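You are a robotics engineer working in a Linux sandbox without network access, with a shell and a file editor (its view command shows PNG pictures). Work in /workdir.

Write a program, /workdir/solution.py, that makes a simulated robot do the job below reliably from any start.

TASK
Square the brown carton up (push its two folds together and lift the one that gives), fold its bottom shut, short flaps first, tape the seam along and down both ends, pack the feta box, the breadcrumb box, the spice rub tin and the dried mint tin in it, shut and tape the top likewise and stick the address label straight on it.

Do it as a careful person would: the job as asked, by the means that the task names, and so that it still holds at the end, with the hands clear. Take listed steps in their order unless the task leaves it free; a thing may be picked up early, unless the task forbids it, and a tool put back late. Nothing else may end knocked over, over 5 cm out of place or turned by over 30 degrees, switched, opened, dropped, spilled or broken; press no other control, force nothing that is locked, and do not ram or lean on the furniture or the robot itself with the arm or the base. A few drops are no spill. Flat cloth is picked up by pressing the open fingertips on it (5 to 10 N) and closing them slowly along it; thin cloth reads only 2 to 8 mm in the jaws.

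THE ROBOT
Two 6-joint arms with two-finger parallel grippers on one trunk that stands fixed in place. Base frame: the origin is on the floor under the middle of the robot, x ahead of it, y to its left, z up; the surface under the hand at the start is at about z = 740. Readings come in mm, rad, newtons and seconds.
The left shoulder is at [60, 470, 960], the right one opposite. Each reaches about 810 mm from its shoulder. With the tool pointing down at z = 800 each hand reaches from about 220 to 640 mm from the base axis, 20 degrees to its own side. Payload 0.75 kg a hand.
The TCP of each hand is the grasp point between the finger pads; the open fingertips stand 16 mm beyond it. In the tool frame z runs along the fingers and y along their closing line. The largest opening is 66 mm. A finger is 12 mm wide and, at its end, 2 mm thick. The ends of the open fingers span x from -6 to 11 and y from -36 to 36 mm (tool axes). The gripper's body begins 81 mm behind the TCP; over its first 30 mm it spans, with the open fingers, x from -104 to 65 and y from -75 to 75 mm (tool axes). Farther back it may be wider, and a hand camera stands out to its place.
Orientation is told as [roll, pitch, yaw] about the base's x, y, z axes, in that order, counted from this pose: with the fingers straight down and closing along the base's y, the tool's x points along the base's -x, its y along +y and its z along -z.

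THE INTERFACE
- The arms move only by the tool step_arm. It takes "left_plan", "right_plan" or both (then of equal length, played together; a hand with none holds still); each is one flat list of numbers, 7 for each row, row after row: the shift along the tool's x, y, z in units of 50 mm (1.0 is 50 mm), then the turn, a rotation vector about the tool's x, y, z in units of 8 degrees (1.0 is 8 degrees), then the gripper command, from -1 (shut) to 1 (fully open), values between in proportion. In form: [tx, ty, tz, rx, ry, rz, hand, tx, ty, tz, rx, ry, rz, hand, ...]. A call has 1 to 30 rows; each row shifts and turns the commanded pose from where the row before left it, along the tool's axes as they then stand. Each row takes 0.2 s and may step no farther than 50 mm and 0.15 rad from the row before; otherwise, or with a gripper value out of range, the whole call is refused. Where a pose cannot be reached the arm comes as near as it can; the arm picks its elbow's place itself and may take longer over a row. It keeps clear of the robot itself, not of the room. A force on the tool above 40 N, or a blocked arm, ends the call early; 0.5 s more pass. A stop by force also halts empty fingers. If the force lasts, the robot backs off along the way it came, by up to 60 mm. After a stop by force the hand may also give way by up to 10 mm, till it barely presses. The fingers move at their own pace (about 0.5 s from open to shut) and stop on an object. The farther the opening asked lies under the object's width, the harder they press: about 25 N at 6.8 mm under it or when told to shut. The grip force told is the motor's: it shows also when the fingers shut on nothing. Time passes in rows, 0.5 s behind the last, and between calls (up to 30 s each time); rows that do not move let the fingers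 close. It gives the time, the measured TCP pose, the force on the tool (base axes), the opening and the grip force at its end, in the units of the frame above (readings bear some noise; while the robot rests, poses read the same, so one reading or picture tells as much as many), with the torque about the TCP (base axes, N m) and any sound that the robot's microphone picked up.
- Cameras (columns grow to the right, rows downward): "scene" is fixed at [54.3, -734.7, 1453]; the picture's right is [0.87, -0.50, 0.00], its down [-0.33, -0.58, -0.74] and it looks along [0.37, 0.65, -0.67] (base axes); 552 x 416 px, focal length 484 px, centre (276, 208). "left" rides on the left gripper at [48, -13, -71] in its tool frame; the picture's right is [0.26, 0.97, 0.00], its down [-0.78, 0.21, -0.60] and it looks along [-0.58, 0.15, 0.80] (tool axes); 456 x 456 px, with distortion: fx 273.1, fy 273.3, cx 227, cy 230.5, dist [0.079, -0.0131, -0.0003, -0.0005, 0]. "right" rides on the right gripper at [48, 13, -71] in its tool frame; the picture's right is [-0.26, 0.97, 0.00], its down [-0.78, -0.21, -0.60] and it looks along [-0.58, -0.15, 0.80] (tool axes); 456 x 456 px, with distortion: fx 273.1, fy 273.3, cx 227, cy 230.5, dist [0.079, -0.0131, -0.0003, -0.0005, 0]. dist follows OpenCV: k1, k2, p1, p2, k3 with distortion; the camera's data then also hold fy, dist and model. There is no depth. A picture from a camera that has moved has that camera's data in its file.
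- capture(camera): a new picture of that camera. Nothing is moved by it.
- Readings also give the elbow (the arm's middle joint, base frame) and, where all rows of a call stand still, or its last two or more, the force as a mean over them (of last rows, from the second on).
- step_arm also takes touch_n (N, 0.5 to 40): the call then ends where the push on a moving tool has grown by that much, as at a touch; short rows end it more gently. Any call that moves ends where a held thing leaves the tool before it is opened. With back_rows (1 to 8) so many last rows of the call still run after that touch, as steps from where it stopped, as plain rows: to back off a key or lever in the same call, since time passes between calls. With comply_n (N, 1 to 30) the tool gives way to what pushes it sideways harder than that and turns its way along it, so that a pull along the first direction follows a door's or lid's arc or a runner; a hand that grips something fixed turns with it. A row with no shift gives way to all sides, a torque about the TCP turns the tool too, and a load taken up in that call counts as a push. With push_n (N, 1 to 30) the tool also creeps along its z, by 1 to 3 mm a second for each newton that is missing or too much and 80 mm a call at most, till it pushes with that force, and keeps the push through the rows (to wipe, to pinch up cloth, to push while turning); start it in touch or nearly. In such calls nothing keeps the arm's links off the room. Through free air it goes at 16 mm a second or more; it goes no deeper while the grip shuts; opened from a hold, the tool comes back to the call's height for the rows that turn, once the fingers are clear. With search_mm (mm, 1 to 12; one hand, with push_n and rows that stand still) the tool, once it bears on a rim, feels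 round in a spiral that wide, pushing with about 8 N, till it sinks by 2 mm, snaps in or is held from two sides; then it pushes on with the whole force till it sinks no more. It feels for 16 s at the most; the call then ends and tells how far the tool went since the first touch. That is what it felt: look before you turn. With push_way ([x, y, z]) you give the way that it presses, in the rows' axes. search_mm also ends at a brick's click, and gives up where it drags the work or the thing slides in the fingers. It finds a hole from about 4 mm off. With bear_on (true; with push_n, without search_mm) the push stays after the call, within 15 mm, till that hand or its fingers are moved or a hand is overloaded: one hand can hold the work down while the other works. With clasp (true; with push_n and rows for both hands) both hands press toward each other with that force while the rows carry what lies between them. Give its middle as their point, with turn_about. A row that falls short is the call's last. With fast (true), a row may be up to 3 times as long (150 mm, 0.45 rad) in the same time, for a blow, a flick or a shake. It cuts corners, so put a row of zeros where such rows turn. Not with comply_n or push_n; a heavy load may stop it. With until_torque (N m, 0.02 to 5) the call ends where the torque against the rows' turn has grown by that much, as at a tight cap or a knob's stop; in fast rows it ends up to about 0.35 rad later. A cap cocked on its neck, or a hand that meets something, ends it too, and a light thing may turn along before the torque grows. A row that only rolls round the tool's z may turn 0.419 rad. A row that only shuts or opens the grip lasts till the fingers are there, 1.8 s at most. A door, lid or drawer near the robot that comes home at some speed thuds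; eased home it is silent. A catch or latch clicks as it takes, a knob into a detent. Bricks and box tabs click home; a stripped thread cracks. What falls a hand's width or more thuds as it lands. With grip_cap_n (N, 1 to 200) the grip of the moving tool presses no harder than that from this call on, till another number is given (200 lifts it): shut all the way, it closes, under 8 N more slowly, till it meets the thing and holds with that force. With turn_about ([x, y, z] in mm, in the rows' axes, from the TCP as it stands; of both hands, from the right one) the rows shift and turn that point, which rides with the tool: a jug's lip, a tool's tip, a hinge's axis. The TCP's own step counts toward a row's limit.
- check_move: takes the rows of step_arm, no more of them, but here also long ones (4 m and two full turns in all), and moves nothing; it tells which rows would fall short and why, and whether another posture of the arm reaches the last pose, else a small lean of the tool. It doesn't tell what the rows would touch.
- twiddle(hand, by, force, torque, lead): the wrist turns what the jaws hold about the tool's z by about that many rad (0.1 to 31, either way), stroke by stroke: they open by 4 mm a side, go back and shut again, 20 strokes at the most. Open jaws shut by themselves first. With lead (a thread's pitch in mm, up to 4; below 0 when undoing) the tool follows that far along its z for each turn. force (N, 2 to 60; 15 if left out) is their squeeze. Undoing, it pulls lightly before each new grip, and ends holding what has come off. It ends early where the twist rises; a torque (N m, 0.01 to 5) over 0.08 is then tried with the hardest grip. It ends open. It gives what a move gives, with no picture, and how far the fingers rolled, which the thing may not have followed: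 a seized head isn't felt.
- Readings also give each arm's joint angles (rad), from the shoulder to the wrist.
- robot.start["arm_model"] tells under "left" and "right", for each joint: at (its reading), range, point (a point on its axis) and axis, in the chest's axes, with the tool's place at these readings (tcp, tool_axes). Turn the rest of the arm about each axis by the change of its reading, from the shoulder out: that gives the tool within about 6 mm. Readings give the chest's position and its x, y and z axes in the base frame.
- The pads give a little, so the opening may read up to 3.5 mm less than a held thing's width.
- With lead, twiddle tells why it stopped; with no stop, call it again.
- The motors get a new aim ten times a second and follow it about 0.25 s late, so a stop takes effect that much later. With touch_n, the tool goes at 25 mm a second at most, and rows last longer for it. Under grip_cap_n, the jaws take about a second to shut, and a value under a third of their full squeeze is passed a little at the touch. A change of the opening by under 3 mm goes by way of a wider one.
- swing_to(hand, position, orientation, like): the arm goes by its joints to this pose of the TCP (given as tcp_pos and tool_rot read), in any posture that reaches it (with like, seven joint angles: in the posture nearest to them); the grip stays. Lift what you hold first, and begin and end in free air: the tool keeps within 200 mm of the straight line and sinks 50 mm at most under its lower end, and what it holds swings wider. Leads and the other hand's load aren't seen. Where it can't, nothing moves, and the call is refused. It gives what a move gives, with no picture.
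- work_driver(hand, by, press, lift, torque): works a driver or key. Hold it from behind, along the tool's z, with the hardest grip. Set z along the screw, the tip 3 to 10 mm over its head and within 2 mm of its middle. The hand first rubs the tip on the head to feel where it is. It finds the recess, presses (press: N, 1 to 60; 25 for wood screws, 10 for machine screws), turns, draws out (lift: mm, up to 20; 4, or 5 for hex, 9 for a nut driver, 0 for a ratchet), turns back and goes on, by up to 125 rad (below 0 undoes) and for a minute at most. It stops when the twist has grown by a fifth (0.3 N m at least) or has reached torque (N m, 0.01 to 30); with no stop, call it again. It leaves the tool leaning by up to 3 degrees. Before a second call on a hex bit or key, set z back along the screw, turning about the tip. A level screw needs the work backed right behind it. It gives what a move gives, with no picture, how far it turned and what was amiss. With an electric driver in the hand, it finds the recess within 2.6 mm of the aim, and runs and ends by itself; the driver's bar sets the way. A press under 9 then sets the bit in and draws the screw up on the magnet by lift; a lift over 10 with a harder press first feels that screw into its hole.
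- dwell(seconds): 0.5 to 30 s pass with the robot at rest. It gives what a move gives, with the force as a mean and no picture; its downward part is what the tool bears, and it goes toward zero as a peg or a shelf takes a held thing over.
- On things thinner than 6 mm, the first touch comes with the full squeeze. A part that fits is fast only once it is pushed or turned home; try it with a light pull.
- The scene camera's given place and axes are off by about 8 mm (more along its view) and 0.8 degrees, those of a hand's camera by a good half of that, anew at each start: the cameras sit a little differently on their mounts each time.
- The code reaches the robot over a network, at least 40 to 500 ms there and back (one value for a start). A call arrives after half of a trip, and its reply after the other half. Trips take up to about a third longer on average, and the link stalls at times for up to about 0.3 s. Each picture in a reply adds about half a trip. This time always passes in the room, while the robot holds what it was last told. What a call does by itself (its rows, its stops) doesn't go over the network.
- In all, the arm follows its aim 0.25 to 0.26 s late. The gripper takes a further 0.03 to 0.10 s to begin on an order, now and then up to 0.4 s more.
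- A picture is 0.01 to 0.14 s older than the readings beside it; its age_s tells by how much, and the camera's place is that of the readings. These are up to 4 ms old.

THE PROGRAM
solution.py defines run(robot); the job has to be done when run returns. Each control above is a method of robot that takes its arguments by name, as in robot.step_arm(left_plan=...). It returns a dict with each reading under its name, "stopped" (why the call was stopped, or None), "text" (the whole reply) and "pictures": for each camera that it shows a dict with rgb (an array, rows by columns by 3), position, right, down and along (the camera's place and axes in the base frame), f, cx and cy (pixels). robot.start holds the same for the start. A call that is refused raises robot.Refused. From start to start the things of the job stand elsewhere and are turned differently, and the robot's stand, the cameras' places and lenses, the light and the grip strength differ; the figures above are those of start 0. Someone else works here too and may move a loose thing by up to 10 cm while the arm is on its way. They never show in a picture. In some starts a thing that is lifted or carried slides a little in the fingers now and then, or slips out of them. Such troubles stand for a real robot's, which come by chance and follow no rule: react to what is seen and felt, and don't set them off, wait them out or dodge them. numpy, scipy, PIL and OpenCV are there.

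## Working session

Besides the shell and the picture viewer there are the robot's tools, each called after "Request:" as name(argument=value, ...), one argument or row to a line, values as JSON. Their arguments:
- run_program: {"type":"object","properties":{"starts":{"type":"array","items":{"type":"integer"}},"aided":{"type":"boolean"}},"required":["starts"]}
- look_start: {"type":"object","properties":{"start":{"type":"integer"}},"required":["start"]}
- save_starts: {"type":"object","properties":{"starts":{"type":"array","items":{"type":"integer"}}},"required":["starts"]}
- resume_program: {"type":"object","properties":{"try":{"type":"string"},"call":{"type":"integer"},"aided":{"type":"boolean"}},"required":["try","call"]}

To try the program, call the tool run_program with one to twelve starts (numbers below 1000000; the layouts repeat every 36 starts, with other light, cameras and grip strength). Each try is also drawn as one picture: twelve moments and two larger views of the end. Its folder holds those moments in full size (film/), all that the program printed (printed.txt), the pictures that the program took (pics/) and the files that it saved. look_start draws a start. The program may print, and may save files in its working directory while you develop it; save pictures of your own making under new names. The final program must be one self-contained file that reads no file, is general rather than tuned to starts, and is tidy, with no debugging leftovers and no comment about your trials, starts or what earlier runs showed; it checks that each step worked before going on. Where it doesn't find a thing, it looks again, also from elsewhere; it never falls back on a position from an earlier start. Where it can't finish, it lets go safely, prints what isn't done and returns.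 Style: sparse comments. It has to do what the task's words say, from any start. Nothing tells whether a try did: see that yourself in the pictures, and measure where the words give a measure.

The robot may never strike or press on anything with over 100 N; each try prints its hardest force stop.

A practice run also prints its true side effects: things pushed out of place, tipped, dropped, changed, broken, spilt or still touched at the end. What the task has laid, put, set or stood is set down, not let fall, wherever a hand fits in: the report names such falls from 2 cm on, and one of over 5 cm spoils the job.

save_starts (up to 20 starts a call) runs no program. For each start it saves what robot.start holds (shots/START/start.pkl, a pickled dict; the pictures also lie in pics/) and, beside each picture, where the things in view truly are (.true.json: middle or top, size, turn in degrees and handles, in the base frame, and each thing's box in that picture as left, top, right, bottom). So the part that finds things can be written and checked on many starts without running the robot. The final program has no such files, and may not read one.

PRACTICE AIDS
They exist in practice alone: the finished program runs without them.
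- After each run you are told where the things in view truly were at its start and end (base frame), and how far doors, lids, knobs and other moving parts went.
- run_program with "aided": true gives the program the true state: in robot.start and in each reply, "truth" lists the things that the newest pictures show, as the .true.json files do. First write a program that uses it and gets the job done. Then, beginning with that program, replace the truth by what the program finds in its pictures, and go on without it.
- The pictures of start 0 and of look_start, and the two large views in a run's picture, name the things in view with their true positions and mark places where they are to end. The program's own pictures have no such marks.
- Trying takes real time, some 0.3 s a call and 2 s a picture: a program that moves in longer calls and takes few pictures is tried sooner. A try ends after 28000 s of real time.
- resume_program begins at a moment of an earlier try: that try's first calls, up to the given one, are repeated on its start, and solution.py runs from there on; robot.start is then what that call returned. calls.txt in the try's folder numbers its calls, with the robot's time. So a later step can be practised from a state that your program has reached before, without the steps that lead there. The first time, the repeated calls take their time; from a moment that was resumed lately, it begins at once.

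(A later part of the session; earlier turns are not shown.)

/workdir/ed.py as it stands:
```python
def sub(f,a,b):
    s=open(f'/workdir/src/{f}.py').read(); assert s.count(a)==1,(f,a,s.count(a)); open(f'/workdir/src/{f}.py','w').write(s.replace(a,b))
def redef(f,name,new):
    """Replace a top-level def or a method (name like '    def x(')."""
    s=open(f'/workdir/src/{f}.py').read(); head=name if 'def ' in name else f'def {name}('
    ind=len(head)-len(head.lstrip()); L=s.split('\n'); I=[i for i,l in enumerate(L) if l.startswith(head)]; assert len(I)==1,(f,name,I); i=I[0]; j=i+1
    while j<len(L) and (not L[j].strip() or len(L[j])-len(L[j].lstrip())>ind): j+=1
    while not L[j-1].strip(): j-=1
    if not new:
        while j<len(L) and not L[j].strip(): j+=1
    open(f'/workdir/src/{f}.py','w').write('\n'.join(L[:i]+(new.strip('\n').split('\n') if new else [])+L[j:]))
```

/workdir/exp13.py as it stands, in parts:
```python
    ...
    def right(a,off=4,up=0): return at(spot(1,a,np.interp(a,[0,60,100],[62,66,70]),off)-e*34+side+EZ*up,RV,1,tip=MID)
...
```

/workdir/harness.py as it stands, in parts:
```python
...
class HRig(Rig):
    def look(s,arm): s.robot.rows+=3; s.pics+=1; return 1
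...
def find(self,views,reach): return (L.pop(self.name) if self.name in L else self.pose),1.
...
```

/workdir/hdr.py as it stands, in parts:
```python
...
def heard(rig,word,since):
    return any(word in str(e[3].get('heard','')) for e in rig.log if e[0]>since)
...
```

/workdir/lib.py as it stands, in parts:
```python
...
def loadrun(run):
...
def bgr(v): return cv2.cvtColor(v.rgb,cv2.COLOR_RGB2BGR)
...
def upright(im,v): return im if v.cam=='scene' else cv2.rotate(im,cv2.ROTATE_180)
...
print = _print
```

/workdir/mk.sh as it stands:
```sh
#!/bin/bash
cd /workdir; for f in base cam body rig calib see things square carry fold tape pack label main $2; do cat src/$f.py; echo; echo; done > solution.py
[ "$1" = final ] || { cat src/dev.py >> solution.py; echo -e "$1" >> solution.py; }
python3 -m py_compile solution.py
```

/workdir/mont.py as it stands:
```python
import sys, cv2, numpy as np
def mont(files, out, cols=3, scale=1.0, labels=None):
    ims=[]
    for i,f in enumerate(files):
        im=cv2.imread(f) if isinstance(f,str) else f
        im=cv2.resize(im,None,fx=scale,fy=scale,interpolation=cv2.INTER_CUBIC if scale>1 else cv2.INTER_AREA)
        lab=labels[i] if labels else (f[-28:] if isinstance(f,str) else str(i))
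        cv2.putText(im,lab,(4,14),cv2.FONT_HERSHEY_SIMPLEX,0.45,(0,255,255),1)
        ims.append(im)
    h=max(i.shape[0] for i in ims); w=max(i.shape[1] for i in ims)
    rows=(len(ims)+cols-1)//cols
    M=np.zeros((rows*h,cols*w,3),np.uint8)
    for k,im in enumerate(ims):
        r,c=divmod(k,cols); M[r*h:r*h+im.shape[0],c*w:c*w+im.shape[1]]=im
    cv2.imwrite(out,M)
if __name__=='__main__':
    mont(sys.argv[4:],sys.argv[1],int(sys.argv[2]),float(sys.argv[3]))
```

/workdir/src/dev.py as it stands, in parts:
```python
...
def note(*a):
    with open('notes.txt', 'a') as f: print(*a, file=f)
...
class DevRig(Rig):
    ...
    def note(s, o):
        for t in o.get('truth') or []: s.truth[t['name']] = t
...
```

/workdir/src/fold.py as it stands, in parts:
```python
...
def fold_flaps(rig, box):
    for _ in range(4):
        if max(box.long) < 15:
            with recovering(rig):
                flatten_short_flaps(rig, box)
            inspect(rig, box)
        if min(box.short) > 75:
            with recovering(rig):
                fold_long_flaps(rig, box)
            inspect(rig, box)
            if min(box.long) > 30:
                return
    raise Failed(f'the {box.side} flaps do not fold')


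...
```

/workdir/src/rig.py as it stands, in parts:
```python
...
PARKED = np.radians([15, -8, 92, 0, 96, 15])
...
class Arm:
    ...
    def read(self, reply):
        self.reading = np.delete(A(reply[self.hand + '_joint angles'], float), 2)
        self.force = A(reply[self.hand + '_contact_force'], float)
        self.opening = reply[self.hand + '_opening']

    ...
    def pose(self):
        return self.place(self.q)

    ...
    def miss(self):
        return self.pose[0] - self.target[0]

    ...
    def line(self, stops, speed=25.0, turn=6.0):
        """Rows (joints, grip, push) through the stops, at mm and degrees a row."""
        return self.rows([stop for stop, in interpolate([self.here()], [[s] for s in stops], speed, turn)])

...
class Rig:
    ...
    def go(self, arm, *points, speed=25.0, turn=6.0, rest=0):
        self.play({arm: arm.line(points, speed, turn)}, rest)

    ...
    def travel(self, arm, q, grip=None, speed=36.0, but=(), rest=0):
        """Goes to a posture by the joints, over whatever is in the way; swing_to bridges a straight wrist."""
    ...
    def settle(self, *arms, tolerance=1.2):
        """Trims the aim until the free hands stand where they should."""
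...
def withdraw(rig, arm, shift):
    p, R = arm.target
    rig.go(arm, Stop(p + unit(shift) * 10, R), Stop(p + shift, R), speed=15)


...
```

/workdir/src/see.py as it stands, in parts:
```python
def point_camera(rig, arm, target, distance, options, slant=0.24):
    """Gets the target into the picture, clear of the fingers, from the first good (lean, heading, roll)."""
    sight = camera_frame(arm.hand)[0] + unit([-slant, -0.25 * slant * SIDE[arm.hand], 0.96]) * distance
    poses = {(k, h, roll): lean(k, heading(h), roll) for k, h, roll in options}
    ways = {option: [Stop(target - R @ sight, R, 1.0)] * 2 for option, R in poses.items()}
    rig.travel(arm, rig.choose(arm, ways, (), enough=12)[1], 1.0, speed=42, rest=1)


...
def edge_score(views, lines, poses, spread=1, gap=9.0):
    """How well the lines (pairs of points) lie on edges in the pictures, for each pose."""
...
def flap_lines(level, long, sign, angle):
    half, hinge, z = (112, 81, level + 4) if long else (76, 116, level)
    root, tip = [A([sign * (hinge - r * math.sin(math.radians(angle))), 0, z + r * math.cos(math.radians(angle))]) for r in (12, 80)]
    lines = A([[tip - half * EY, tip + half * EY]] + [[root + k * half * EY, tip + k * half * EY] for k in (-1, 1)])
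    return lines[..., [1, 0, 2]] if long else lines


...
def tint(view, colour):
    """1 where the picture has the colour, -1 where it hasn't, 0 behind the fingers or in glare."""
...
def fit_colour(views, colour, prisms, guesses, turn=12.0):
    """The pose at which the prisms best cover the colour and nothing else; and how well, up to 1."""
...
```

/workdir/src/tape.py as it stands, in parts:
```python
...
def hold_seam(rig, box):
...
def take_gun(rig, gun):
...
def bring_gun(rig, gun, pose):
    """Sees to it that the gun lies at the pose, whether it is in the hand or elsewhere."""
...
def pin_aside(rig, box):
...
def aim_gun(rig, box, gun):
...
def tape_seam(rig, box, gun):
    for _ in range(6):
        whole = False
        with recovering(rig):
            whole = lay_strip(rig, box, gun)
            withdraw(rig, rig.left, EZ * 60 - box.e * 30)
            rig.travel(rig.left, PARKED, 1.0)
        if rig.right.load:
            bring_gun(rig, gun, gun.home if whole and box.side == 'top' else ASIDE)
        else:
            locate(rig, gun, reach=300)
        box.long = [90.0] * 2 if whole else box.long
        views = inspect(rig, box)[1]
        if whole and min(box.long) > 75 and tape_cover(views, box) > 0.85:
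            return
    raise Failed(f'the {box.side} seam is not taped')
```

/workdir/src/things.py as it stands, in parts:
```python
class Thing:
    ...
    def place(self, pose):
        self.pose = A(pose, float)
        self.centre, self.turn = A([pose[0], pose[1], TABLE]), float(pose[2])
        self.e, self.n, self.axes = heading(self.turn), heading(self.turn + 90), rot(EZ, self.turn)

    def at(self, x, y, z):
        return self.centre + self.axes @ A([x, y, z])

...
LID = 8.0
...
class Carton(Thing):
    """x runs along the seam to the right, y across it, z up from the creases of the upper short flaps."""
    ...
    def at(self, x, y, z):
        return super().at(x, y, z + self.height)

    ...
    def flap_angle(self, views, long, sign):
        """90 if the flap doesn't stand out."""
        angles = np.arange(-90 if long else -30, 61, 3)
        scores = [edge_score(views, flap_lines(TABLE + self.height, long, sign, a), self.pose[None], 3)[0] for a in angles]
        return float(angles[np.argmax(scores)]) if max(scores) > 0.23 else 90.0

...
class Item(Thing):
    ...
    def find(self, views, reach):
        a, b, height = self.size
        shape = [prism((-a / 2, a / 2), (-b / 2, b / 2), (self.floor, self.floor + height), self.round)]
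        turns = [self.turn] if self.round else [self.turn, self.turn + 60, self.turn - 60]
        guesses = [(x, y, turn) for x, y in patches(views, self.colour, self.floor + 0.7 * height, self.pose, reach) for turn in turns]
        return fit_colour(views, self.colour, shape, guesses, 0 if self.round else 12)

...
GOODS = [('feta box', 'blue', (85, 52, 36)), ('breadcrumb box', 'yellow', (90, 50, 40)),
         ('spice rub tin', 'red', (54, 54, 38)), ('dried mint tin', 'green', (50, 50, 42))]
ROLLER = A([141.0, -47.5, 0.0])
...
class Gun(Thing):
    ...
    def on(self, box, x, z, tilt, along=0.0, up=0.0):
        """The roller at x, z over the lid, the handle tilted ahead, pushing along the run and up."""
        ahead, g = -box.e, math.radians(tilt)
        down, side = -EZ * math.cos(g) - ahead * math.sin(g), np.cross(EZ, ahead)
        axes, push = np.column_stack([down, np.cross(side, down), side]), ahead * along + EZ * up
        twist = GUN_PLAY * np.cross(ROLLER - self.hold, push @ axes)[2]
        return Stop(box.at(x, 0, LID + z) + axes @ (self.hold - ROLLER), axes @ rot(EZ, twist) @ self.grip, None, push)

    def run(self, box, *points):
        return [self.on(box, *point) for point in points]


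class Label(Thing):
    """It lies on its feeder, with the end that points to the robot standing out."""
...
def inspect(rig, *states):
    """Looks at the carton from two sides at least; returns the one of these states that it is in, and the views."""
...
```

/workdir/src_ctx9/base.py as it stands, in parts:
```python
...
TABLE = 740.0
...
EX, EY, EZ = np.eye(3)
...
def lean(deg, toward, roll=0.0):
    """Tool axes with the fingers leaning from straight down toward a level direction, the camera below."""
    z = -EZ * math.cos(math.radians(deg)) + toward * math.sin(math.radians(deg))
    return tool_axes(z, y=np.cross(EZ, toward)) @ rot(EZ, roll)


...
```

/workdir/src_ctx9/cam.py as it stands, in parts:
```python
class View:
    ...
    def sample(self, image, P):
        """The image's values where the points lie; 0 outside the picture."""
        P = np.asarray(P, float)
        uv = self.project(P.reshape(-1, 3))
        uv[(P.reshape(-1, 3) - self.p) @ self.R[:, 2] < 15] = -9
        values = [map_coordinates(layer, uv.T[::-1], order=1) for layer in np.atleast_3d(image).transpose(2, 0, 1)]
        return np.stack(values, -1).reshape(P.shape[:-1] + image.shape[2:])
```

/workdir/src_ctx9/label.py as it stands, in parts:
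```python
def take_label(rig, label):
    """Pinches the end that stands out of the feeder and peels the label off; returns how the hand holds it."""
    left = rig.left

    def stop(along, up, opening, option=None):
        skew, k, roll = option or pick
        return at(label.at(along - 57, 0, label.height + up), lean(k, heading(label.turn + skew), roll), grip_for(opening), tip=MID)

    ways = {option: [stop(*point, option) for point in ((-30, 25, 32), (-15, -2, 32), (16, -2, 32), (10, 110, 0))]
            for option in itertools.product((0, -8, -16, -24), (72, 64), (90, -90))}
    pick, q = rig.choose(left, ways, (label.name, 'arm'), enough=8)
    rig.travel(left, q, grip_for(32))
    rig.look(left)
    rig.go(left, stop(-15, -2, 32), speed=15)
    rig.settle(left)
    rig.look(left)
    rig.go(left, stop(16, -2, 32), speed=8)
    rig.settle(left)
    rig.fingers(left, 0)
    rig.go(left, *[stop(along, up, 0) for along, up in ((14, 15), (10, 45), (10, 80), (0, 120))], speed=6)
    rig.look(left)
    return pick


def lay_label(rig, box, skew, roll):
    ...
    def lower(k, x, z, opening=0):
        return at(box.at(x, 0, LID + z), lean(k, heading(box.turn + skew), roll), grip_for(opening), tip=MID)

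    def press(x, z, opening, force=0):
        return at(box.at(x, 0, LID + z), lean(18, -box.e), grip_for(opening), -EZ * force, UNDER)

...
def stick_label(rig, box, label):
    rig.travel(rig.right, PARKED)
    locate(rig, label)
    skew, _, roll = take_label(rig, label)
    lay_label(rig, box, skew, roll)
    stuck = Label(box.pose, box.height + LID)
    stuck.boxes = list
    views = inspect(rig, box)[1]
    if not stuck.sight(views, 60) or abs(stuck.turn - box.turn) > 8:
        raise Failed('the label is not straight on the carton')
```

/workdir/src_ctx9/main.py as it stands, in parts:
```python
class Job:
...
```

```bash
cd /workdir; python3 - <<'E'
from ed import *
sub('things','''        angles = np.arange(-90 if long else -30, 61, 3)
        scores = [edge_score(views, flap_lines(TABLE + self.height, long, sign, a), self.pose[None], 3)[0] for a in angles]
        return float(angles[np.argmax(scores)]) if max(scores) > 0.23 else 90.0''','''        shut = (self.long if long else self.short)[sign > 0] > 75
        angles = np.arange((30 if shut else -90) if long else -30, 61, 3)
        scores = [edge_score(views, flap_lines(TABLE + self.height, long, sign, a), self.pose[None], 3)[0] for a in angles]
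        return float(angles[np.argmax(scores)]) if max(scores) > (0.26 if shut else 0.1 if long else 0.2) else 90.0''')
sub('fold','''        if max(box.long) < 15:''','''        if max(box.long) < 30:''')
sub('fold','''        if min(box.short) > 75:''','''        if min(box.short) > 75 or max(box.long) >= 30:''')
sub('tape','box.long = [90.0] * 2 if whole else box.long','box.long = [90.0] * 2')
E
for s in 3 11 7 29; do echo == $s; grep -v carton runs/063_start$s/notes.txt | awk '$1>245 && $1<445' | sed 's/\. / /g; s/  */ /g; s/ box//; s/spice rub/spice/; s/dried //' | tr '\n' '|'; echo; done
```

```text
== 3
253 see feta 1 0.94 [422 229 86.] mv=0 err=-6,-0,0.2|256 see feta 1 0.92 [421 229 85.] mv=2 err=-7,-0,-1.2|268 see feta 1 0.79 [273 15 90.] mv=3 err=-7,0,0.0|271 MISS feta 1 0.00 [273 15 90.] mv=3 err=4,52,0.0|271 back_off|275 see feta 1 0.83 [264 -41 93.] mv=59 err=-5,-4,2.6|275 back_off|278 see feta 1 0.80 [266 -32 89.] mv=12 err=-3,5,-0.8|285 see feta 1 0.79 [263 -37 90.] mv=7 err=-6,-0,0.4|290 see feta 1 0.79 [263 -36 90.] mv=1 err=-6,1,-0.4|304 see feta 1 0.76 [ 365 -233 37.] mv=8 err=4,7,-0.5|307 see breadcrumb 1 0.96 [326 236 87.] mv=1 err=-6,-0,0.6|312 see breadcrumb 1 0.93 [326 236 86.] mv=1 err=-6,-0,0.2|325 see breadcrumb 1 0.98 [275 18 89.] mv=4 err=-6,0,-0.8|328 see breadcrumb 1 0.97 [275 19 90.] mv=1 err=-6,1,-0.4|346 see breadcrumb 1 0.80 [ 359 -235 36.] mv=4 err=-4,4,-0.9|349 see spice tin 1 0.93 [414 119 0.] mv=0 err=-6,-1,0.0|353 see spice tin 1 0.90 [413 119 0.] mv=0 err=-7,-1,0.0|366 see spice tin 1 0.82 [300 21 60.] mv=6 err=-6,1,0.0|369 see spice tin 1 0.77 [300 20 60.] mv=1 err=-6,-0,0.0|384 see spice tin 1 0.88 [ 424 -189 37.] mv=1 err=-5,2,0.0|387 see mint tin 1 0.93 [318 126 0.] mv=1 err=-6,-1,0.0|390 see mint tin 1 0.91 [317 126 0.] mv=1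 err=-7,-1,0.0|403 see mint tin 1 0.79 [300 21 60.] mv=6 err=-7,-0,0.0|407 see mint tin 1 0.73 [301 22 60.] mv=1 err=-6,1,0.0|428 see mint tin 1 0.85 [ 426 -188 37.] mv=3 err=-5,2,0.0|
== 11
265 see breadcrumb 1 0.82 [339 17 -3.] mv=8 err=9,3,0.0|269 MISS breadcrumb 1 0.00 [339 17 -3.] mv=8 err=9,3,0.0|269 back_off|273 see breadcrumb 1 0.74 [337 14 -3.] mv=4 err=7,0,-0.4|273 back_off|276 see breadcrumb 1 0.75 [335 15 -6.] mv=4 err=5,1,-3.4|283 see breadcrumb 1 0.78 [332 17 -3.] mv=6 err=2,3,0.0|288 see breadcrumb 1 0.71 [332 17 -3.] mv=0 err=2,3,0.0|307 see breadcrumb 1 0.62 [ 361 -234 34.] mv=5 err=4,7,-3.8|310 see feta 1 0.94 [337 112 -4.] mv=2 err=2,3,-1.1|313 see feta 1 0.94 [337 113 -3.] mv=2 err=2,4,0.0|327 see feta 1 0.98 [329 22 90.] mv=7 err=2,4,1.4|331 see feta 1 0.95 [329 21 90.] mv=1 err=2,3,1.4|348 see feta 1 0.92 [ 358 -239 36.] mv=5 err=2,2,0.1|351 see spice tin 1 0.91 [447 107 0.] mv=0 err=2,4,-0.0|356 see spice tin 1 0.87 [447 107 0.] mv=0 err=2,4,-0.0|371 see spice tin 1 0.84 [329 21 60.] mv=6 err=4,5,-0.0|375 see spice tin 1 0.77 [330 21 60.] mv=1 err=5,5,-0.0|394 see spice tin 1 0.89 [ 422 -189 37.] mv=5 err=4,4,-0.0|397 see mint tin 1 0.91 [442 10 0.] mv=1 err=3,3,-0.0|402 see mint tin 1 0.89 [443 11 0.] mv=1 err=4,4,-0.0|416 see mint tin 1 0.87 [328 19 60.] mv=4 err=3,4,-0.0|421 see mint tin 1 0.82 [328 18 60.] mv=0 err=3,3,-0.0|436 see mint tin 1 0.86 [ 426 -187 37.] mv=1 err=5,4,-0.0|441 FAILED the top flaps do not fold ['fold', 'fold_flaps']|441 back_off|
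== 7
250 see feta 1 0.93 [426 252 -3.] mv=2 err=1,-3,0.0|262 see feta 1 0.79 [275 14 91.] mv=1 err=0,-4,0.8|267 see feta 1 0.84 [275 15 89.] mv=2 err=0,-3,-0.8|284 see feta 1 0.77 [ 367 -241 31.] mv=8 err=-0,-3,-6.5|287 see breadcrumb 1 0.97 [430 348 -3.] mv=3 err=-1,-3,-0.4|292 see breadcrumb 1 0.98 [431 348 -3.] mv=1 err=0,-3,0.0|305 see breadcrumb 1 0.97 [275 15 90.] mv=1 err=0,-3,-0.4|310 see breadcrumb 1 1.00 [275 16 89.] mv=1 err=0,-2,-0.8|330 see breadcrumb 1 0.93 [ 365 -240 38.] mv=2 err=-0,-2,0.2|333 see spice tin 1 0.92 [314 258 0.] mv=2 err=-2,-3,-0.0|335 see spice tin 1 0.88 [315 258 0.] mv=1 err=-1,-3,-0.0|348 see spice tin 1 0.77 [301 17 60.] mv=2 err=1,-2,-0.0|353 see spice tin 1 0.73 [301 16 60.] mv=0 err=1,-3,-0.0|370 see spice tin 1 0.84 [ 432 -189 37.] mv=3 err=1,-2,-0.0|373 see mint tin 1 0.90 [320 354 0.] mv=2 err=-1,-3,-0.0|375 see mint tin 1 0.84 [320 354 0.] mv=0 err=-1,-3,-0.0|388 see mint tin 1 0.79 [300 17 60.] mv=2 err=-0,-3,-0.0|393 see mint tin 1 0.76 [300 17 60.] mv=1 err=0,-3,-0.0|409 see mint tin 1 0.84 [ 430 -191 37.] mv=3 err=-1,-2,-0.0|
== 29
255 see breadcrumb 1 0.79 [350 -31 -3.] mv=3 err=-4,2,0.0|260 see breadcrumb 1 0.64 [350 -31 -3.] mv=1 err=-4,2,-0.4|284 see breadcrumb 1 0.67 [ 343 -291 40.] mv=6 err=1,1,1.2|287 see feta 1 0.97 [359 65 -2.] mv=2 err=-1,2,0.8|292 see feta 1 0.92 [359 65 -3.] mv=0 err=-1,2,0.4|304 see feta 1 0.97 [358 17 90.] mv=3 err=-2,2,-0.4|309 see feta 1 0.92 [358 17 90.] mv=1 err=-2,2,0.4|327 see feta 1 0.90 [ 345 -289 38.] mv=3 err=1,1,1.0|330 see spice tin 1 0.89 [467 60 0.] mv=1 err=-3,3,-0.0|335 see spice tin 1 0.88 [467 60 0.] mv=0 err=-3,3,-0.0|350 see spice tin 1 0.92 [361 19 60.] mv=5 err=-2,2,-0.0|355 see spice tin 1 0.93 [361 20 60.] mv=0 err=-2,3,-0.0|374 see spice tin 1 0.88 [ 410 -237 39.] mv=0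 err=1,2,-0.0|376 see mint tin 1 0.87 [463 -36 0.] mv=1 err=-1,3,-0.0|380 see mint tin 1 0.85 [463 -37 0.] mv=0 err=-1,2,-0.0|402 see mint tin 1 0.86 [ 409 -237 39.] mv=1 err=1,3,-0.0|
```

```bash
cd /workdir; python3 - <<'E'
from lib import *
ims=[];names=[]
for r,ns in (('063_start11',(265,269,288,307)),('063_start29',(255,260,284))):
    log,V,arms=loadrun(r)
    for v in V:
        if v.n in ns and v.cam!='scene':
            im=bgr(v); t=tint(v,'yellow'); c=cv2.findContours((t>0).astype(np.uint8),cv2.RETR_LIST,cv2.CHAIN_APPROX_SIMPLE)[0]; cv2.drawContours(im,c,-1,(255,0,255),1); ims.append(upright(im,v)); names.append(f'{r[-2:]} {v.n} {v.cam}')
mont(ims,'v/a.png',4,.8,names)
E
sed -n 125,186p src/see.py
```

```text
            cv2.fillConvexPoly(mask, hull, 1)
    known = (cv2.erode(finger_mask(view), np.ones((5, 5))) > 0) & ((val < 240) | (sat > 90))
    return np.where(mask > 0, 1.0, -1.0 * known)


def patches(views, colour, level, near, reach):
    """Places on the level where patches of the colour lie, the largest first."""
    found = []
    for view in views:
        _, _, stats, middles = cv2.connectedComponentsWithStats((tint(view, colour) > 0).astype(np.uint8))
        for pixels, middle in zip(stats[1:, 4], middles[1:]):
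            P = view.on_level(middle, level)[0]
            area = pixels * (np.linalg.norm(P - view.p) / view.f[0]) ** 2
            if 500 < area < 16000 and (np.abs(P[:2] - near[:2]) < reach).all():
                found.append((-area, *P[:2]))
    places = []
    for _, x, y in sorted(found):
        if all(math.hypot(x - a, y - b) > 22 for a, b in places):
            places.append((x, y))
    return places[:8]


def covered(view, sums, solid, poses):
    """The sum over the solid's outline of the map whose running row sums are given."""
    uv = view.project(placed_at(solid, poses))
    ring = uv[:, cv2.convexHull(uv[0].astype(np.float32), returnPoints=False)[:, 0]]
    step, n = np.roll(ring, -1, 1) - ring, 240 // ring.shape[1]
    u, v = np.moveaxis(ring[:, :, None] + step[:, :, None] * (np.arange(n)[:, None] + 0.5) / n, -1, 0)
    return (map_coordinates(sums, [v + 1, u + 0.5], order=1, mode='nearest').mean(2) * step[..., 1]).sum(1)


def prism(x, y, z, round_off=False):
    """Points round a block or an upright cylinder, and round a wider one."""
    a = np.radians(np.arange(0, 360, 20))
    ring = np.column_stack([np.cos(a), np.sin(a)]) if round_off else A([(1, 1), (1, -1), (-1, -1), (-1, 1)])
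    middle, half = np.mean([x, y], 1), np.ptp([x, y], axis=1) / 2
    return [A([(*p, level) for p in middle + ring * (half + more) for level in z]) for more in (0, 9)]


def fit_colour(views, colour, prisms, guesses, turn=12.0):
    """The pose at which the prisms best cover the colour and nothing else; and how well, up to 1."""
    maps = {view: [np.pad(m, 1).cumsum(1) for m in (tint(view, colour), np.abs(tint(view, colour)))] for view in views}

    def scorer(pose):
        terms = []
        for inner, outer in prisms:
            areas, outline = {}, placed_at(outer, pose)
            for view in views:
                if ((outline - view.p) @ view.R[:, 2]).min() > 25:
                    area = cv2.contourArea(cv2.convexHull(view.project(outline).astype(np.float32)))
                    known = covered(view, maps[view][1], outer, [pose])[0]
                    if known > 0.35 * area:
                        areas[view] = 0.3 * area + 0.7 * known
            terms += [(view, inner, outer, area * len(areas) * len(prisms)) for view, area in areas.items()]
        return lambda poses: sum(((2 * covered(view, maps[view][0], inner, poses) - covered(view, maps[view][0], outer, poses)) / share
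                                  for view, inner, outer, share in terms), np.zeros(len(poses)))

    rough = [climb(scorer(guess), guess, (8, 8, turn), 2)[0] for guess in map(A, guesses)]
    if not rough:
        return None, 0.0
    best = max(rough, key=lambda pose: scorer(pose)([pose])[0])
    return climb(scorer(best), best, (2, 2, turn / 4), 4)
```

View /workdir/v/a.png

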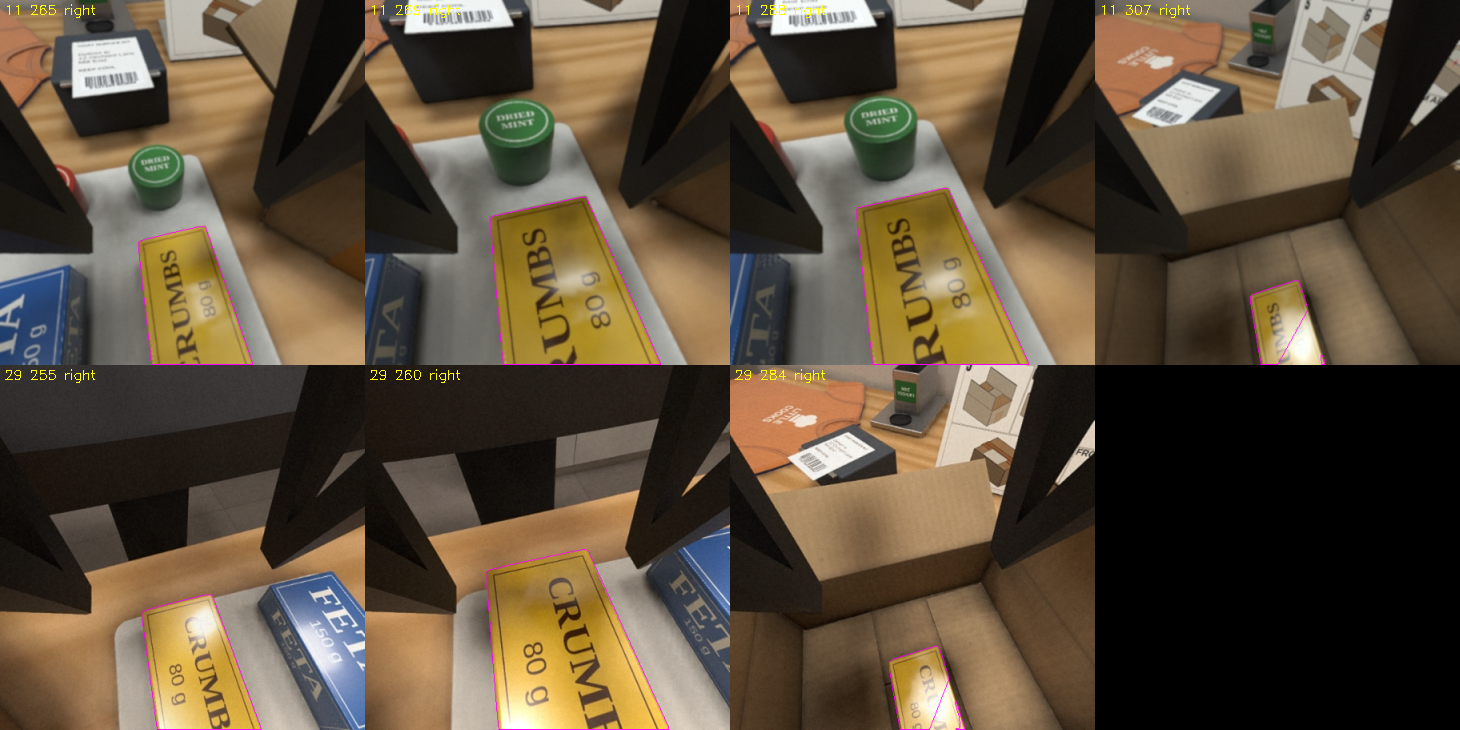

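```bash
cd /workdir; python3 - <<'E'
from ed import *
sub('things','''        return fit_colour(views, self.colour, shape, guesses, 0 if self.round else 12)''','''        return fit_colour(views, self.colour, shape, [self.pose] + guesses, 0 if self.round else 12)''')
sub('see','if known > 0.35 * area:','if known > 0.28 * area:')
sub('label','box.at(x, 0, LID + z), lean(k,','box.at(x, LABEL_OFF, LID + z), lean(k,')
sub('label','box.at(x, 0, LID + z), lean(18,','box.at(x, LABEL_OFF, LID + z), lean(18,')
sub('label','def take_label(rig, label):','LABEL_OFF = -36.0\n\n\ndef take_label(rig, label):')
sub('label','stuck = Label(box.pose, box.height + LID)','stuck = Label((*box.at(0, LABEL_OFF, 0)[:2], box.turn), box.height + LID)')
E
cat > src/exp63.py <<'E'
def view_end(rig, box, side):
    arm = rig.left if side < 0 else rig.right
    facing = box.turn + 90 + 90 * side
    point_camera(rig, arm, box.at(side * 119, 0, -20), 270, [(k, facing + h, 0) for k in (40, 48, 32, 56) for h in (0, -20, 20, -40, 40)])
    return rig.look(arm)
def exp_tape(job):
    rig, box, gun = job.rig, job.box, job.gun; right = rig.right
    view_end(rig, box, -1); view_end(rig, box, 1); rig.travel(right, PARKED)
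    hold_seam(rig, box); take_gun(rig, gun); aim_gun(rig, box, gun)
    rig.go(right, gun.on(box, 155, 30, 5), gun.on(box, 152, -42, 5), speed=14); rig.settle(right, tolerance=2.5)
    rig.go(right, gun.on(box, 130.5, -42, 5, 8), speed=5, rest=2)
    rig.go(right, gun.on(box, 130.5, -10, 5, 8, 4), speed=6)
    rig.go(right, *gun.run(box, (127, 4, 5, 8, 1), (122, 15, 5, 8), (112, 14, 6, 6, -3), (102, 12, 8, 4, -11)), speed=4)
    rig.go(right, gun.on(box, 35, 12, 12, 4, -11), speed=9)
    pin_aside(rig, box)
    rig.go(right, *gun.run(box, (-50, 12, 15, 4, -11), (-100, 12, 18, 3, -9)), speed=9)
    level = right.miss[2]
    for x in range(-113, -145, -5):
        rig.go(right, gun.on(box, x, 12, 19, 3, -9), speed=5)
        if right.miss[2] < level - 6:
            break
    rig.go(right, *gun.run(box, (-131, 3, 30, -1, -7), (-130.5, -2, 50, -5, -5), (-130.5, -4, 72, -7, -4), (-130.5, -18, 70, -10, -4)), speed=7, turn=4)
    for z in range(-26, -57, -3):
        rig.heard.clear(); rig.go(right, gun.on(box, -130.5, z, np.interp(-z, [18, 50], [70, 65]), -12, -3), speed=7)
        p, R = right.pose; note(z, ((p + R @ right.tip - box.at(0, 0, LID)) @ box.axes).round(1), rig.heard)
        if 'snap' in rig.heard: break
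    rig.go(right, *gun.run(box, (-131, z + 2, 60, -6), (-165, z, 52), (-170, 60, 52)), speed=10, turn=4, rest=2)
    withdraw(rig, rig.left, EZ * 60 - box.e * 30); rig.travel(rig.left, PARKED, 1.0)
    bring_gun(rig, gun, gun.home); box.long = [90.0] * 2
    inspect(rig, box); view_end(rig, box, -1); view_end(rig, box, 1)
E
./mk.sh 'LAST=10'; cat > harness_extra.py <<'E'
exec(open('/workdir/src/exp63.py').read()); note=lambda *a:0
Job.tape=lambda s,old=Job.tape: exp_tape(s) if s.box.side=='top' else old(s)
E
python3 harness.py 8 10 3 2 14 -v | grep "view_end\|label\| ok\|FAIL"; rm harness_extra.py; ./mk.sh 'RESUME="/workdir/runs/063_start3/ck_8.pkl"\nSTEP={8:exp_tape}' exp63
```

```text
   pick view_end left 26 (40, -52.0, 0) [ 76.  13. 103. -31.  31.  46.]
   pick view_end right 31 (40, 108.0, 0) [ -11.   31.   75.   35.   95. -122.]
   pick view_end left 26 (40, -52.0, 0) [ 76.  13. 103. -31.  31.  46.]
   pick view_end right 31 (40, 108.0, 0) [ -11.   31.   75.   35.   95. -122.]
   pick stick_label left 38 (20, -37.127984997180214, 0) [38. 26. 61. -0. 74.  1.]
   pick take_label left 18 (0, 72, 90) [  58.   44.   95. -107.   52.   49.]
   pick lay_label left 14 72 [ 73.  49.  58. -83.  20.  -1.]
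   pick lay_label right 52 0 [  23.   14.  103.   19.   68. -113.]
   pick stick_label right 29 (12, 37.36075856896095, 0) [ 40. -17.  88.  -1.  97.   3.]
   pick stick_label left 24 (27, -64.0065426834237, 0) [66. 25. 47. -1. 81.  2.]
3 ok t=1075 p=82 cpu=11 pin_aside:l:lim=-1
   pick view_end left 26 (40, -52.0, 0) [ 76.  13. 103. -31.  31.  46.]
   pick view_end right 31 (40, 108.0, 0) [ -11.   31.   75.   35.   95. -122.]
   pick view_end left 26 (40, -52.0, 0) [ 76.  13. 103. -31.  31.  46.]
   pick view_end right 31 (40, 108.0, 0) [ -11.   31.   75.   35.   95. -122.]
   pick stick_label right 34 (20, 39.53408061319948, 0) [40. 28. 57. -0. 75.  1.]
   pick take_label left 10 (-16, 72, -90) [ 62.  53.  76.  76. -45.  37.]
   pick lay_label left -3 72 [ 66.  47.  63. -57.  -2. 146.]
   pick lay_label right 52 0 [  23.   14.  103.   19.   68. -113.]
   pick stick_label right 29 (12, 37.36075856896095, 0) [ 40. -17.  88.  -1.  97.   3.]
   pick stick_label left 24 (27, -64.0065426834237, 0) [66. 25. 47. -1. 81.  2.]
2 ok t=1055 p=79 cpu=11 lay_label:l=-3 pin_aside:l:lim=-1 lay_label:l:lim=-2
   pick view_end left 26 (40, -52.0, 0) [ 76.  13. 103. -31.  31.  46.]
   pick view_end right 31 (40, 108.0, 0) [ -11.   31.   75.   35.   95. -122.]
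   pick view_end left 26 (40, -52.0, 0) [ 76.  13. 103. -31.  31.  46.]
   pick view_end right 31 (40, 108.0, 0) [ -11.   31.   75.   35.   95. -122.]
   pick stick_label left 27 (12, -31.534791905188296, 0) [32. 30. 50. -0. 89.  1.]
   pick take_label left 9 (-8, 64, 90) [ 58.  58.  58. -67.  77.  23.]
   pick lay_label left 5 72 [ 70.  47.  61. -91.  10.   4.]
   pick lay_label right 52 0 [  23.   14.  103.   19.   68. -113.]
   pick stick_label right 29 (12, 37.36075856896095, 0) [ 40. -17.  88.  -1.  97.   3.]
   pick stick_label left 24 (27, -64.0065426834237, 0) [66. 25. 47. -1. 81.  2.]
14 ok t=1050 p=79 cpu=10 pin_aside:l:lim=-1
```

Request:
resume_program(
  try="063_start3",
  call=481,
  aided=true,
)

```text
start 3: the program ran to its end; ended at 1149 s after 116 calls; force stops 0; side effects: none; picture: runs/064_start3/film.png
truly, at the start (base frame, mm): feta box middle [428.0, 229.0, 766.0], turned -94.0 degrees; brown carton inside top [415.0, -141.0, 823.0], turned -125.0 degrees; breadcrumb box middle [332.0, 236.0, 768.0], turned -94.0 degrees; spice rub tin middle [420.0, 120.0, 767.0], turned 176.0 degrees; dried mint tin middle [324.0, 127.0, 769.0], turned 176.0 degrees; address label middle [591.0, 68.0, 815.0], turned -95.0 degrees; brown carton back bottom flap middle [285.0, -245.0, 751.0], turned to 0.0 degrees (shut 90.0, open 0.0); brown carton front bottom flap middle [377.0, -114.0, 742.0], turned to 0.0 degrees (shut 90.0, open 0.0); brown carton left bottom flap middle [400.0, -87.0, 748.0], turned to 0.0 degrees (shut 90.0, open 0.0); brown carton right bottom flap middle [269.0, -276.0, 745.0], turned to -0.0 degrees (shut 90.0, open 0.0); brown carton back wall middle [360.0, -297.0, 751.0], turned to 178.0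 degrees (shut 90.0, open 0.0); brown carton left wall middle [472.0, -137.0, 748.0], turned to 2.0 degrees (shut 90.0, open 0.0); brown carton right wall middle [340.0, -326.0, 745.0], turned to 2.0 degrees (shut 90.0, open 0.0); goods board middle [376.0, 185.0, 744.0], turned 176.0 degrees; brown carton back top flap middle [435.0, -349.0, 751.0], turned to 0.0 degrees (shut 90.0, open 0.0); brown carton front top flap middle [527.0, -218.0, 742.0], turned to 0.0 degrees (shut 90.0, open 0.0)
truly, at the end (base frame, mm): brown carton middle [462.0, -173.0, 792.0], turned -51.0 degrees; address label middle [368.0, -246.0, 846.0], turned -141.0 degrees; brown carton right top flap middle [446.0, -284.0, 839.0], turned to 90.0 degrees (shut 90.0, open 0.0); brown carton back top flap middle [366.0, -250.0, 843.0], turned to 90.3 degrees (shut 90.0, open 0.0); brown carton front top flap middle [430.0, -199.0, 843.0], turned to 90.2 degrees (shut 90.0, open 0.0); brown carton back wall middle [334.0, -276.0, 792.0], turned to 90.2 degrees (shut 90.0, open 0.0); brown carton right wall middle [471.0, -316.0, 792.0], turned to 89.8 degrees (shut 90.0, open 0.0); brown carton left top flap middle [351.0, -165.0, 839.0], turned to 90.0 degrees (shut 90.0, open 0.0); red tape gun middle [434.0, -551.0, 769.0], turned 2.0 degrees; brown carton left wall middle [325.0, -133.0, 792.0], turned to 89.8 degrees (shut 90.0, open 0.0); goods board middle [376.0, 185.0, 744.0], turned 176.0 degrees
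truly, parts that move: brown carton back bottom flap turns from 90 (shut) to 0 (open) degrees: 0 at the start, 0 to 90.3 on the way, 90 at the end; brown carton front bottom flap turns from 90 (shut) to 0 (open) degrees: 0 at the start, 0 to 90.3 on the way, 90 at the end; brown carton left bottom flap turns from 90 (shut) to 0 (open) degrees: 0 at the start, 0 to 138.8 on the way, 89.8 at the end; brown carton right bottom flap turns from 90 (shut) to 0 (open) degrees: -0 at the start, -0 to 144.3 on the way, 89.7 at the end; brown carton back wall turns from 90 (shut) to 0 (open) degrees: 178 at the start, 45 to 178 on the way, 90.2 at the end; brown carton left wall turns from 90 (shut) to 0 (open) degrees: 2 at the start, 2 to 135 on the way, 89.8 at the end; brown carton right wall turns from 90 (shut) to 0 (open) degrees: 2 at the start, 2 to 135 on the way, 89.8 at the end; brown carton back top flap turns from 90 (shut) to 0 (open) degrees: 0 at the start, -87.4 to 90.3 on the way, 90.3 at the end
528 SOUND ['exp_tape'] snap, rip
529 SOUND ['exp_tape'] snap
D8@553/1065s
D9@594/1142s
```

```bash
cd /workdir; cat runs/064_start3/notes.txt | cut -c1-140; python3 - <<'E'
from lib import *
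log,V,arms=loadrun('064'); print([(v.n,v.cam,v.who[0]) for v in V])
W=[v for v in V if v.who[0]=='view_end']
mont([np.clip(255*(upright(bgr(v),v)/255.)**.7,0,255).astype(np.uint8) for v in W],'v/a.png',4,.85,[f'{v.n}' for v in W])
W=[v for v in V if v.n>553]
mont([upright(bgr(v),v) for v in W],'v/b.png',5,.68,[f'{v.n} {v.cam}' for v in W])
E
```

```text
491 see tape gun 1 0.94 [ 431. -728.   -5.] mv=1 err=-5,-1,-0.2
494 see tape gun 1 0.91 [ 431. -729.   -5.] mv=1 err=-5,-2,-0.2
-26 [-123.6   -1.7  -29.5] []
-29 [-122.7   -1.4  -31. ] ['rip']
-32 [-123.2   -2.1  -33.7] []
-35 [-122.9   -1.7  -38.1] []
-38 [-122.9   -2.4  -39.4] []
-41 [-122.3   -2.6  -42.8] []
528 SOUND ['exp_tape'] snap, rip
-44 [-121.3   -2.3  -46.6] ['snap', 'rip']
529 SOUND ['exp_tape'] snap
543 see tape gun 1 0.92 [ 430. -553.    2.] mv=2 err=-4,-2,0.1
548 see carton 2 0.31 [ 385. -217.  -52.] mv=0 err=-7,0,0.2 [90.0, 90.0] [90.0, 90.0] 90 90 90 90
D8@553/1065s
556 see address label 1 0.92 [584.  67.  -5.] mv=1 err=-7,-1,0.1
593 see carton 2 0.29 [ 390. -223.  -51.] mv=0 err=-8,1,0.4 [90.0, 90.0] [90.0, 90.0] 90 90 90 90
593 see address label 2 0.91 [ 360. -246.  -52.] mv=8 err=-8,0,-0.6
D9@594/1142s
594 back_off
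[(483, 'left', 'view_end'), (485, 'right', 'view_end'), (491, 'right', 'confirm'), (494, 'right', 'confirm'), (507, 'left', 'aim_gun'), (509, 'left', 'aim_gun'), (543, 'right', 'bring_gun'), (547, 'left', 'inspect'), (548, 'right', 'inspect'), (550, 'left', 'view_end'), (552, 'right', 'view_end'), (553, 'scene', 'scene'), (556, 'left', 'locate'), (558, 'left', 'take_label'), (563, 'left', 'take_label'), (569, 'left', 'take_label'), (574, 'left', 'lay_label'), (576, 'left', 'lay_label'), (580, 'right', 'lay_label'), (582, 'right', 'lay_label'), (585, 'right', 'lay_label'), (592, 'left', 'inspect'), (593, 'right', 'inspect'), (594, 'scene', 'scene'), (595, 'scene', 'scene')]
```

View /workdir/v/a.png

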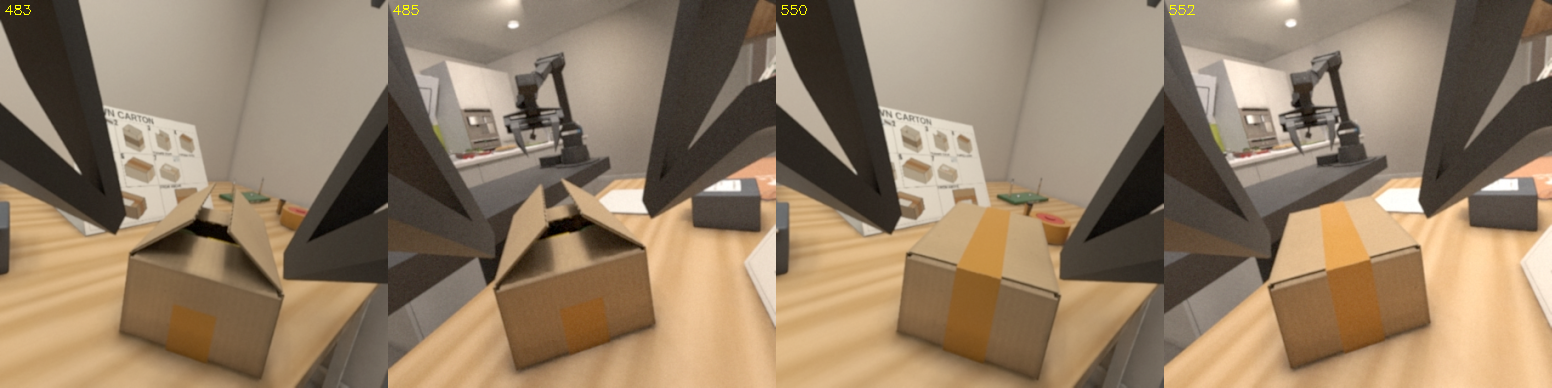

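View /workdir/v/b.png

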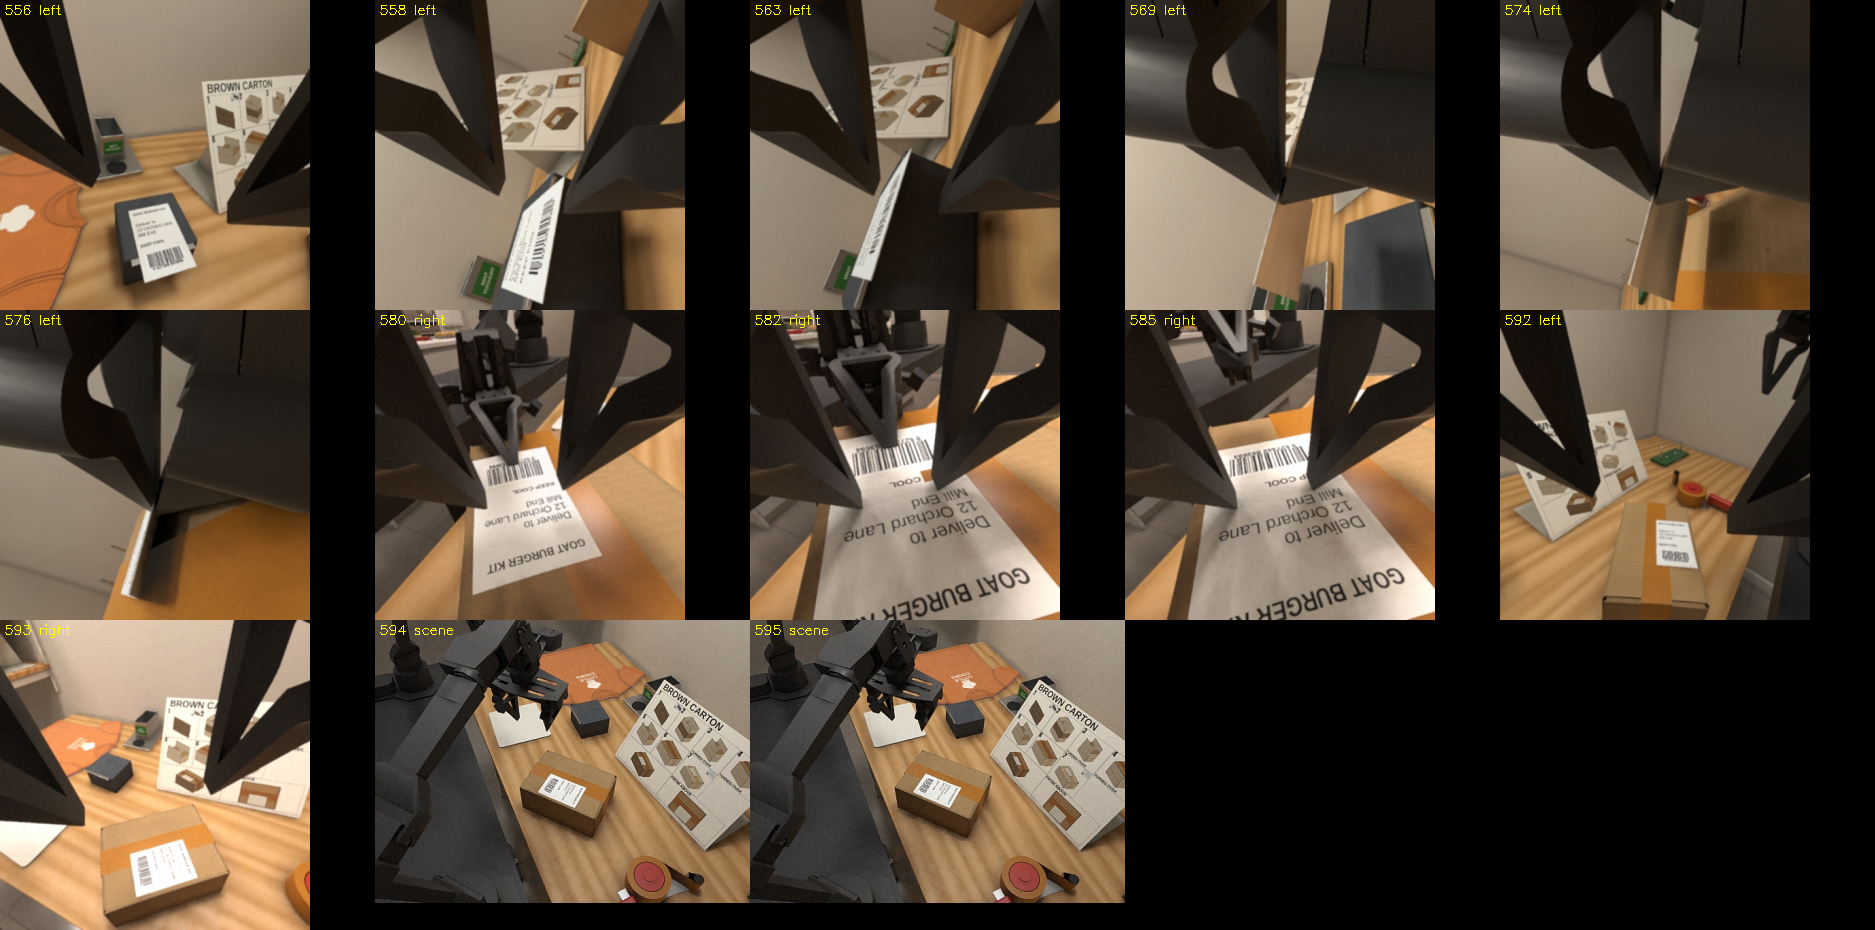

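```bash
cd /workdir; python3 - <<'E'
from lib import *
log,V,arms=loadrun('064'); box=Carton((385,-217.5,-52.5),'top',90,90)
W=[v for v in V if v.who[0]=='view_end']; ims=[]
box.place(box.find(W[2:],12)[0]); print(box.pose)
for v,side in zip(W,(-1,1,-1,1)):
    yy,zz=np.meshgrid(np.arange(-95,95,.5),np.arange(125,-15,-.5))
    P=box.centre+np.dstack([0*yy+side*118.5,yy,zz])@box.axes.T
    rgb=v.sample(v.rgb.astype(float),P); w=np.log((rgb[...,0]+5)/(rgb[...,2]+5))
    im=np.clip(255*(rgb[...,::-1]/255)**.6,0,255).astype(np.uint8).copy()
    for z in range(0,111,10): cv2.line(im,(0,(125-z)*2),(12 if z%50 else 30,(125-z)*2),(255,0,0))
    ims.append(im); print(v.n,(w[:,160:220].mean(1)-np.r_[w[:,70:110].T,w[:,270:310].T].mean(0))[30:260:8].round(1))
mont(ims,'v/a.png',4,1)
E
```

```text
[ 385.12 -217.75  -52.7 ]
483 [-0.  -0.  -0.   0.   0.   0.   0.   0.   0.   0.   0.   0.   0.1  0.7  0.8  0.8  0.8  0.8  0.8  0.8  0.8  0.8  0.8  0.8  0.8  0.8  0.9  0.7 -0. ]
485 [-0.2 -0.  -0.   0.   0.   0.   0.   0.   0.   0.   0.   0.   0.1  0.6  0.6  0.7  0.7  0.7  0.7  0.7  0.7  0.7  0.7  0.6  0.6  0.6  0.8  0.7 -0.1]
550 [ 0.9  0.6  1.   0.8  0.8  0.8  0.8  0.8  0.8  0.8  0.8  0.8  0.8  0.8  0.8  0.8  0.8  0.8  0.8  0.8  0.8  0.8  0.8  0.8  0.8  0.8  0.9  0.6 -0. ]
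552 [ 0.7  0.6  1.1  0.7  0.7  0.6  0.6  0.6  0.6  0.6  0.6  0.6  0.6  0.6  0.6  0.6  0.6  0.7  0.7  0.7  0.7  0.6  0.6  0.6  0.6  0.6  0.7  0.7 -0.1]
```

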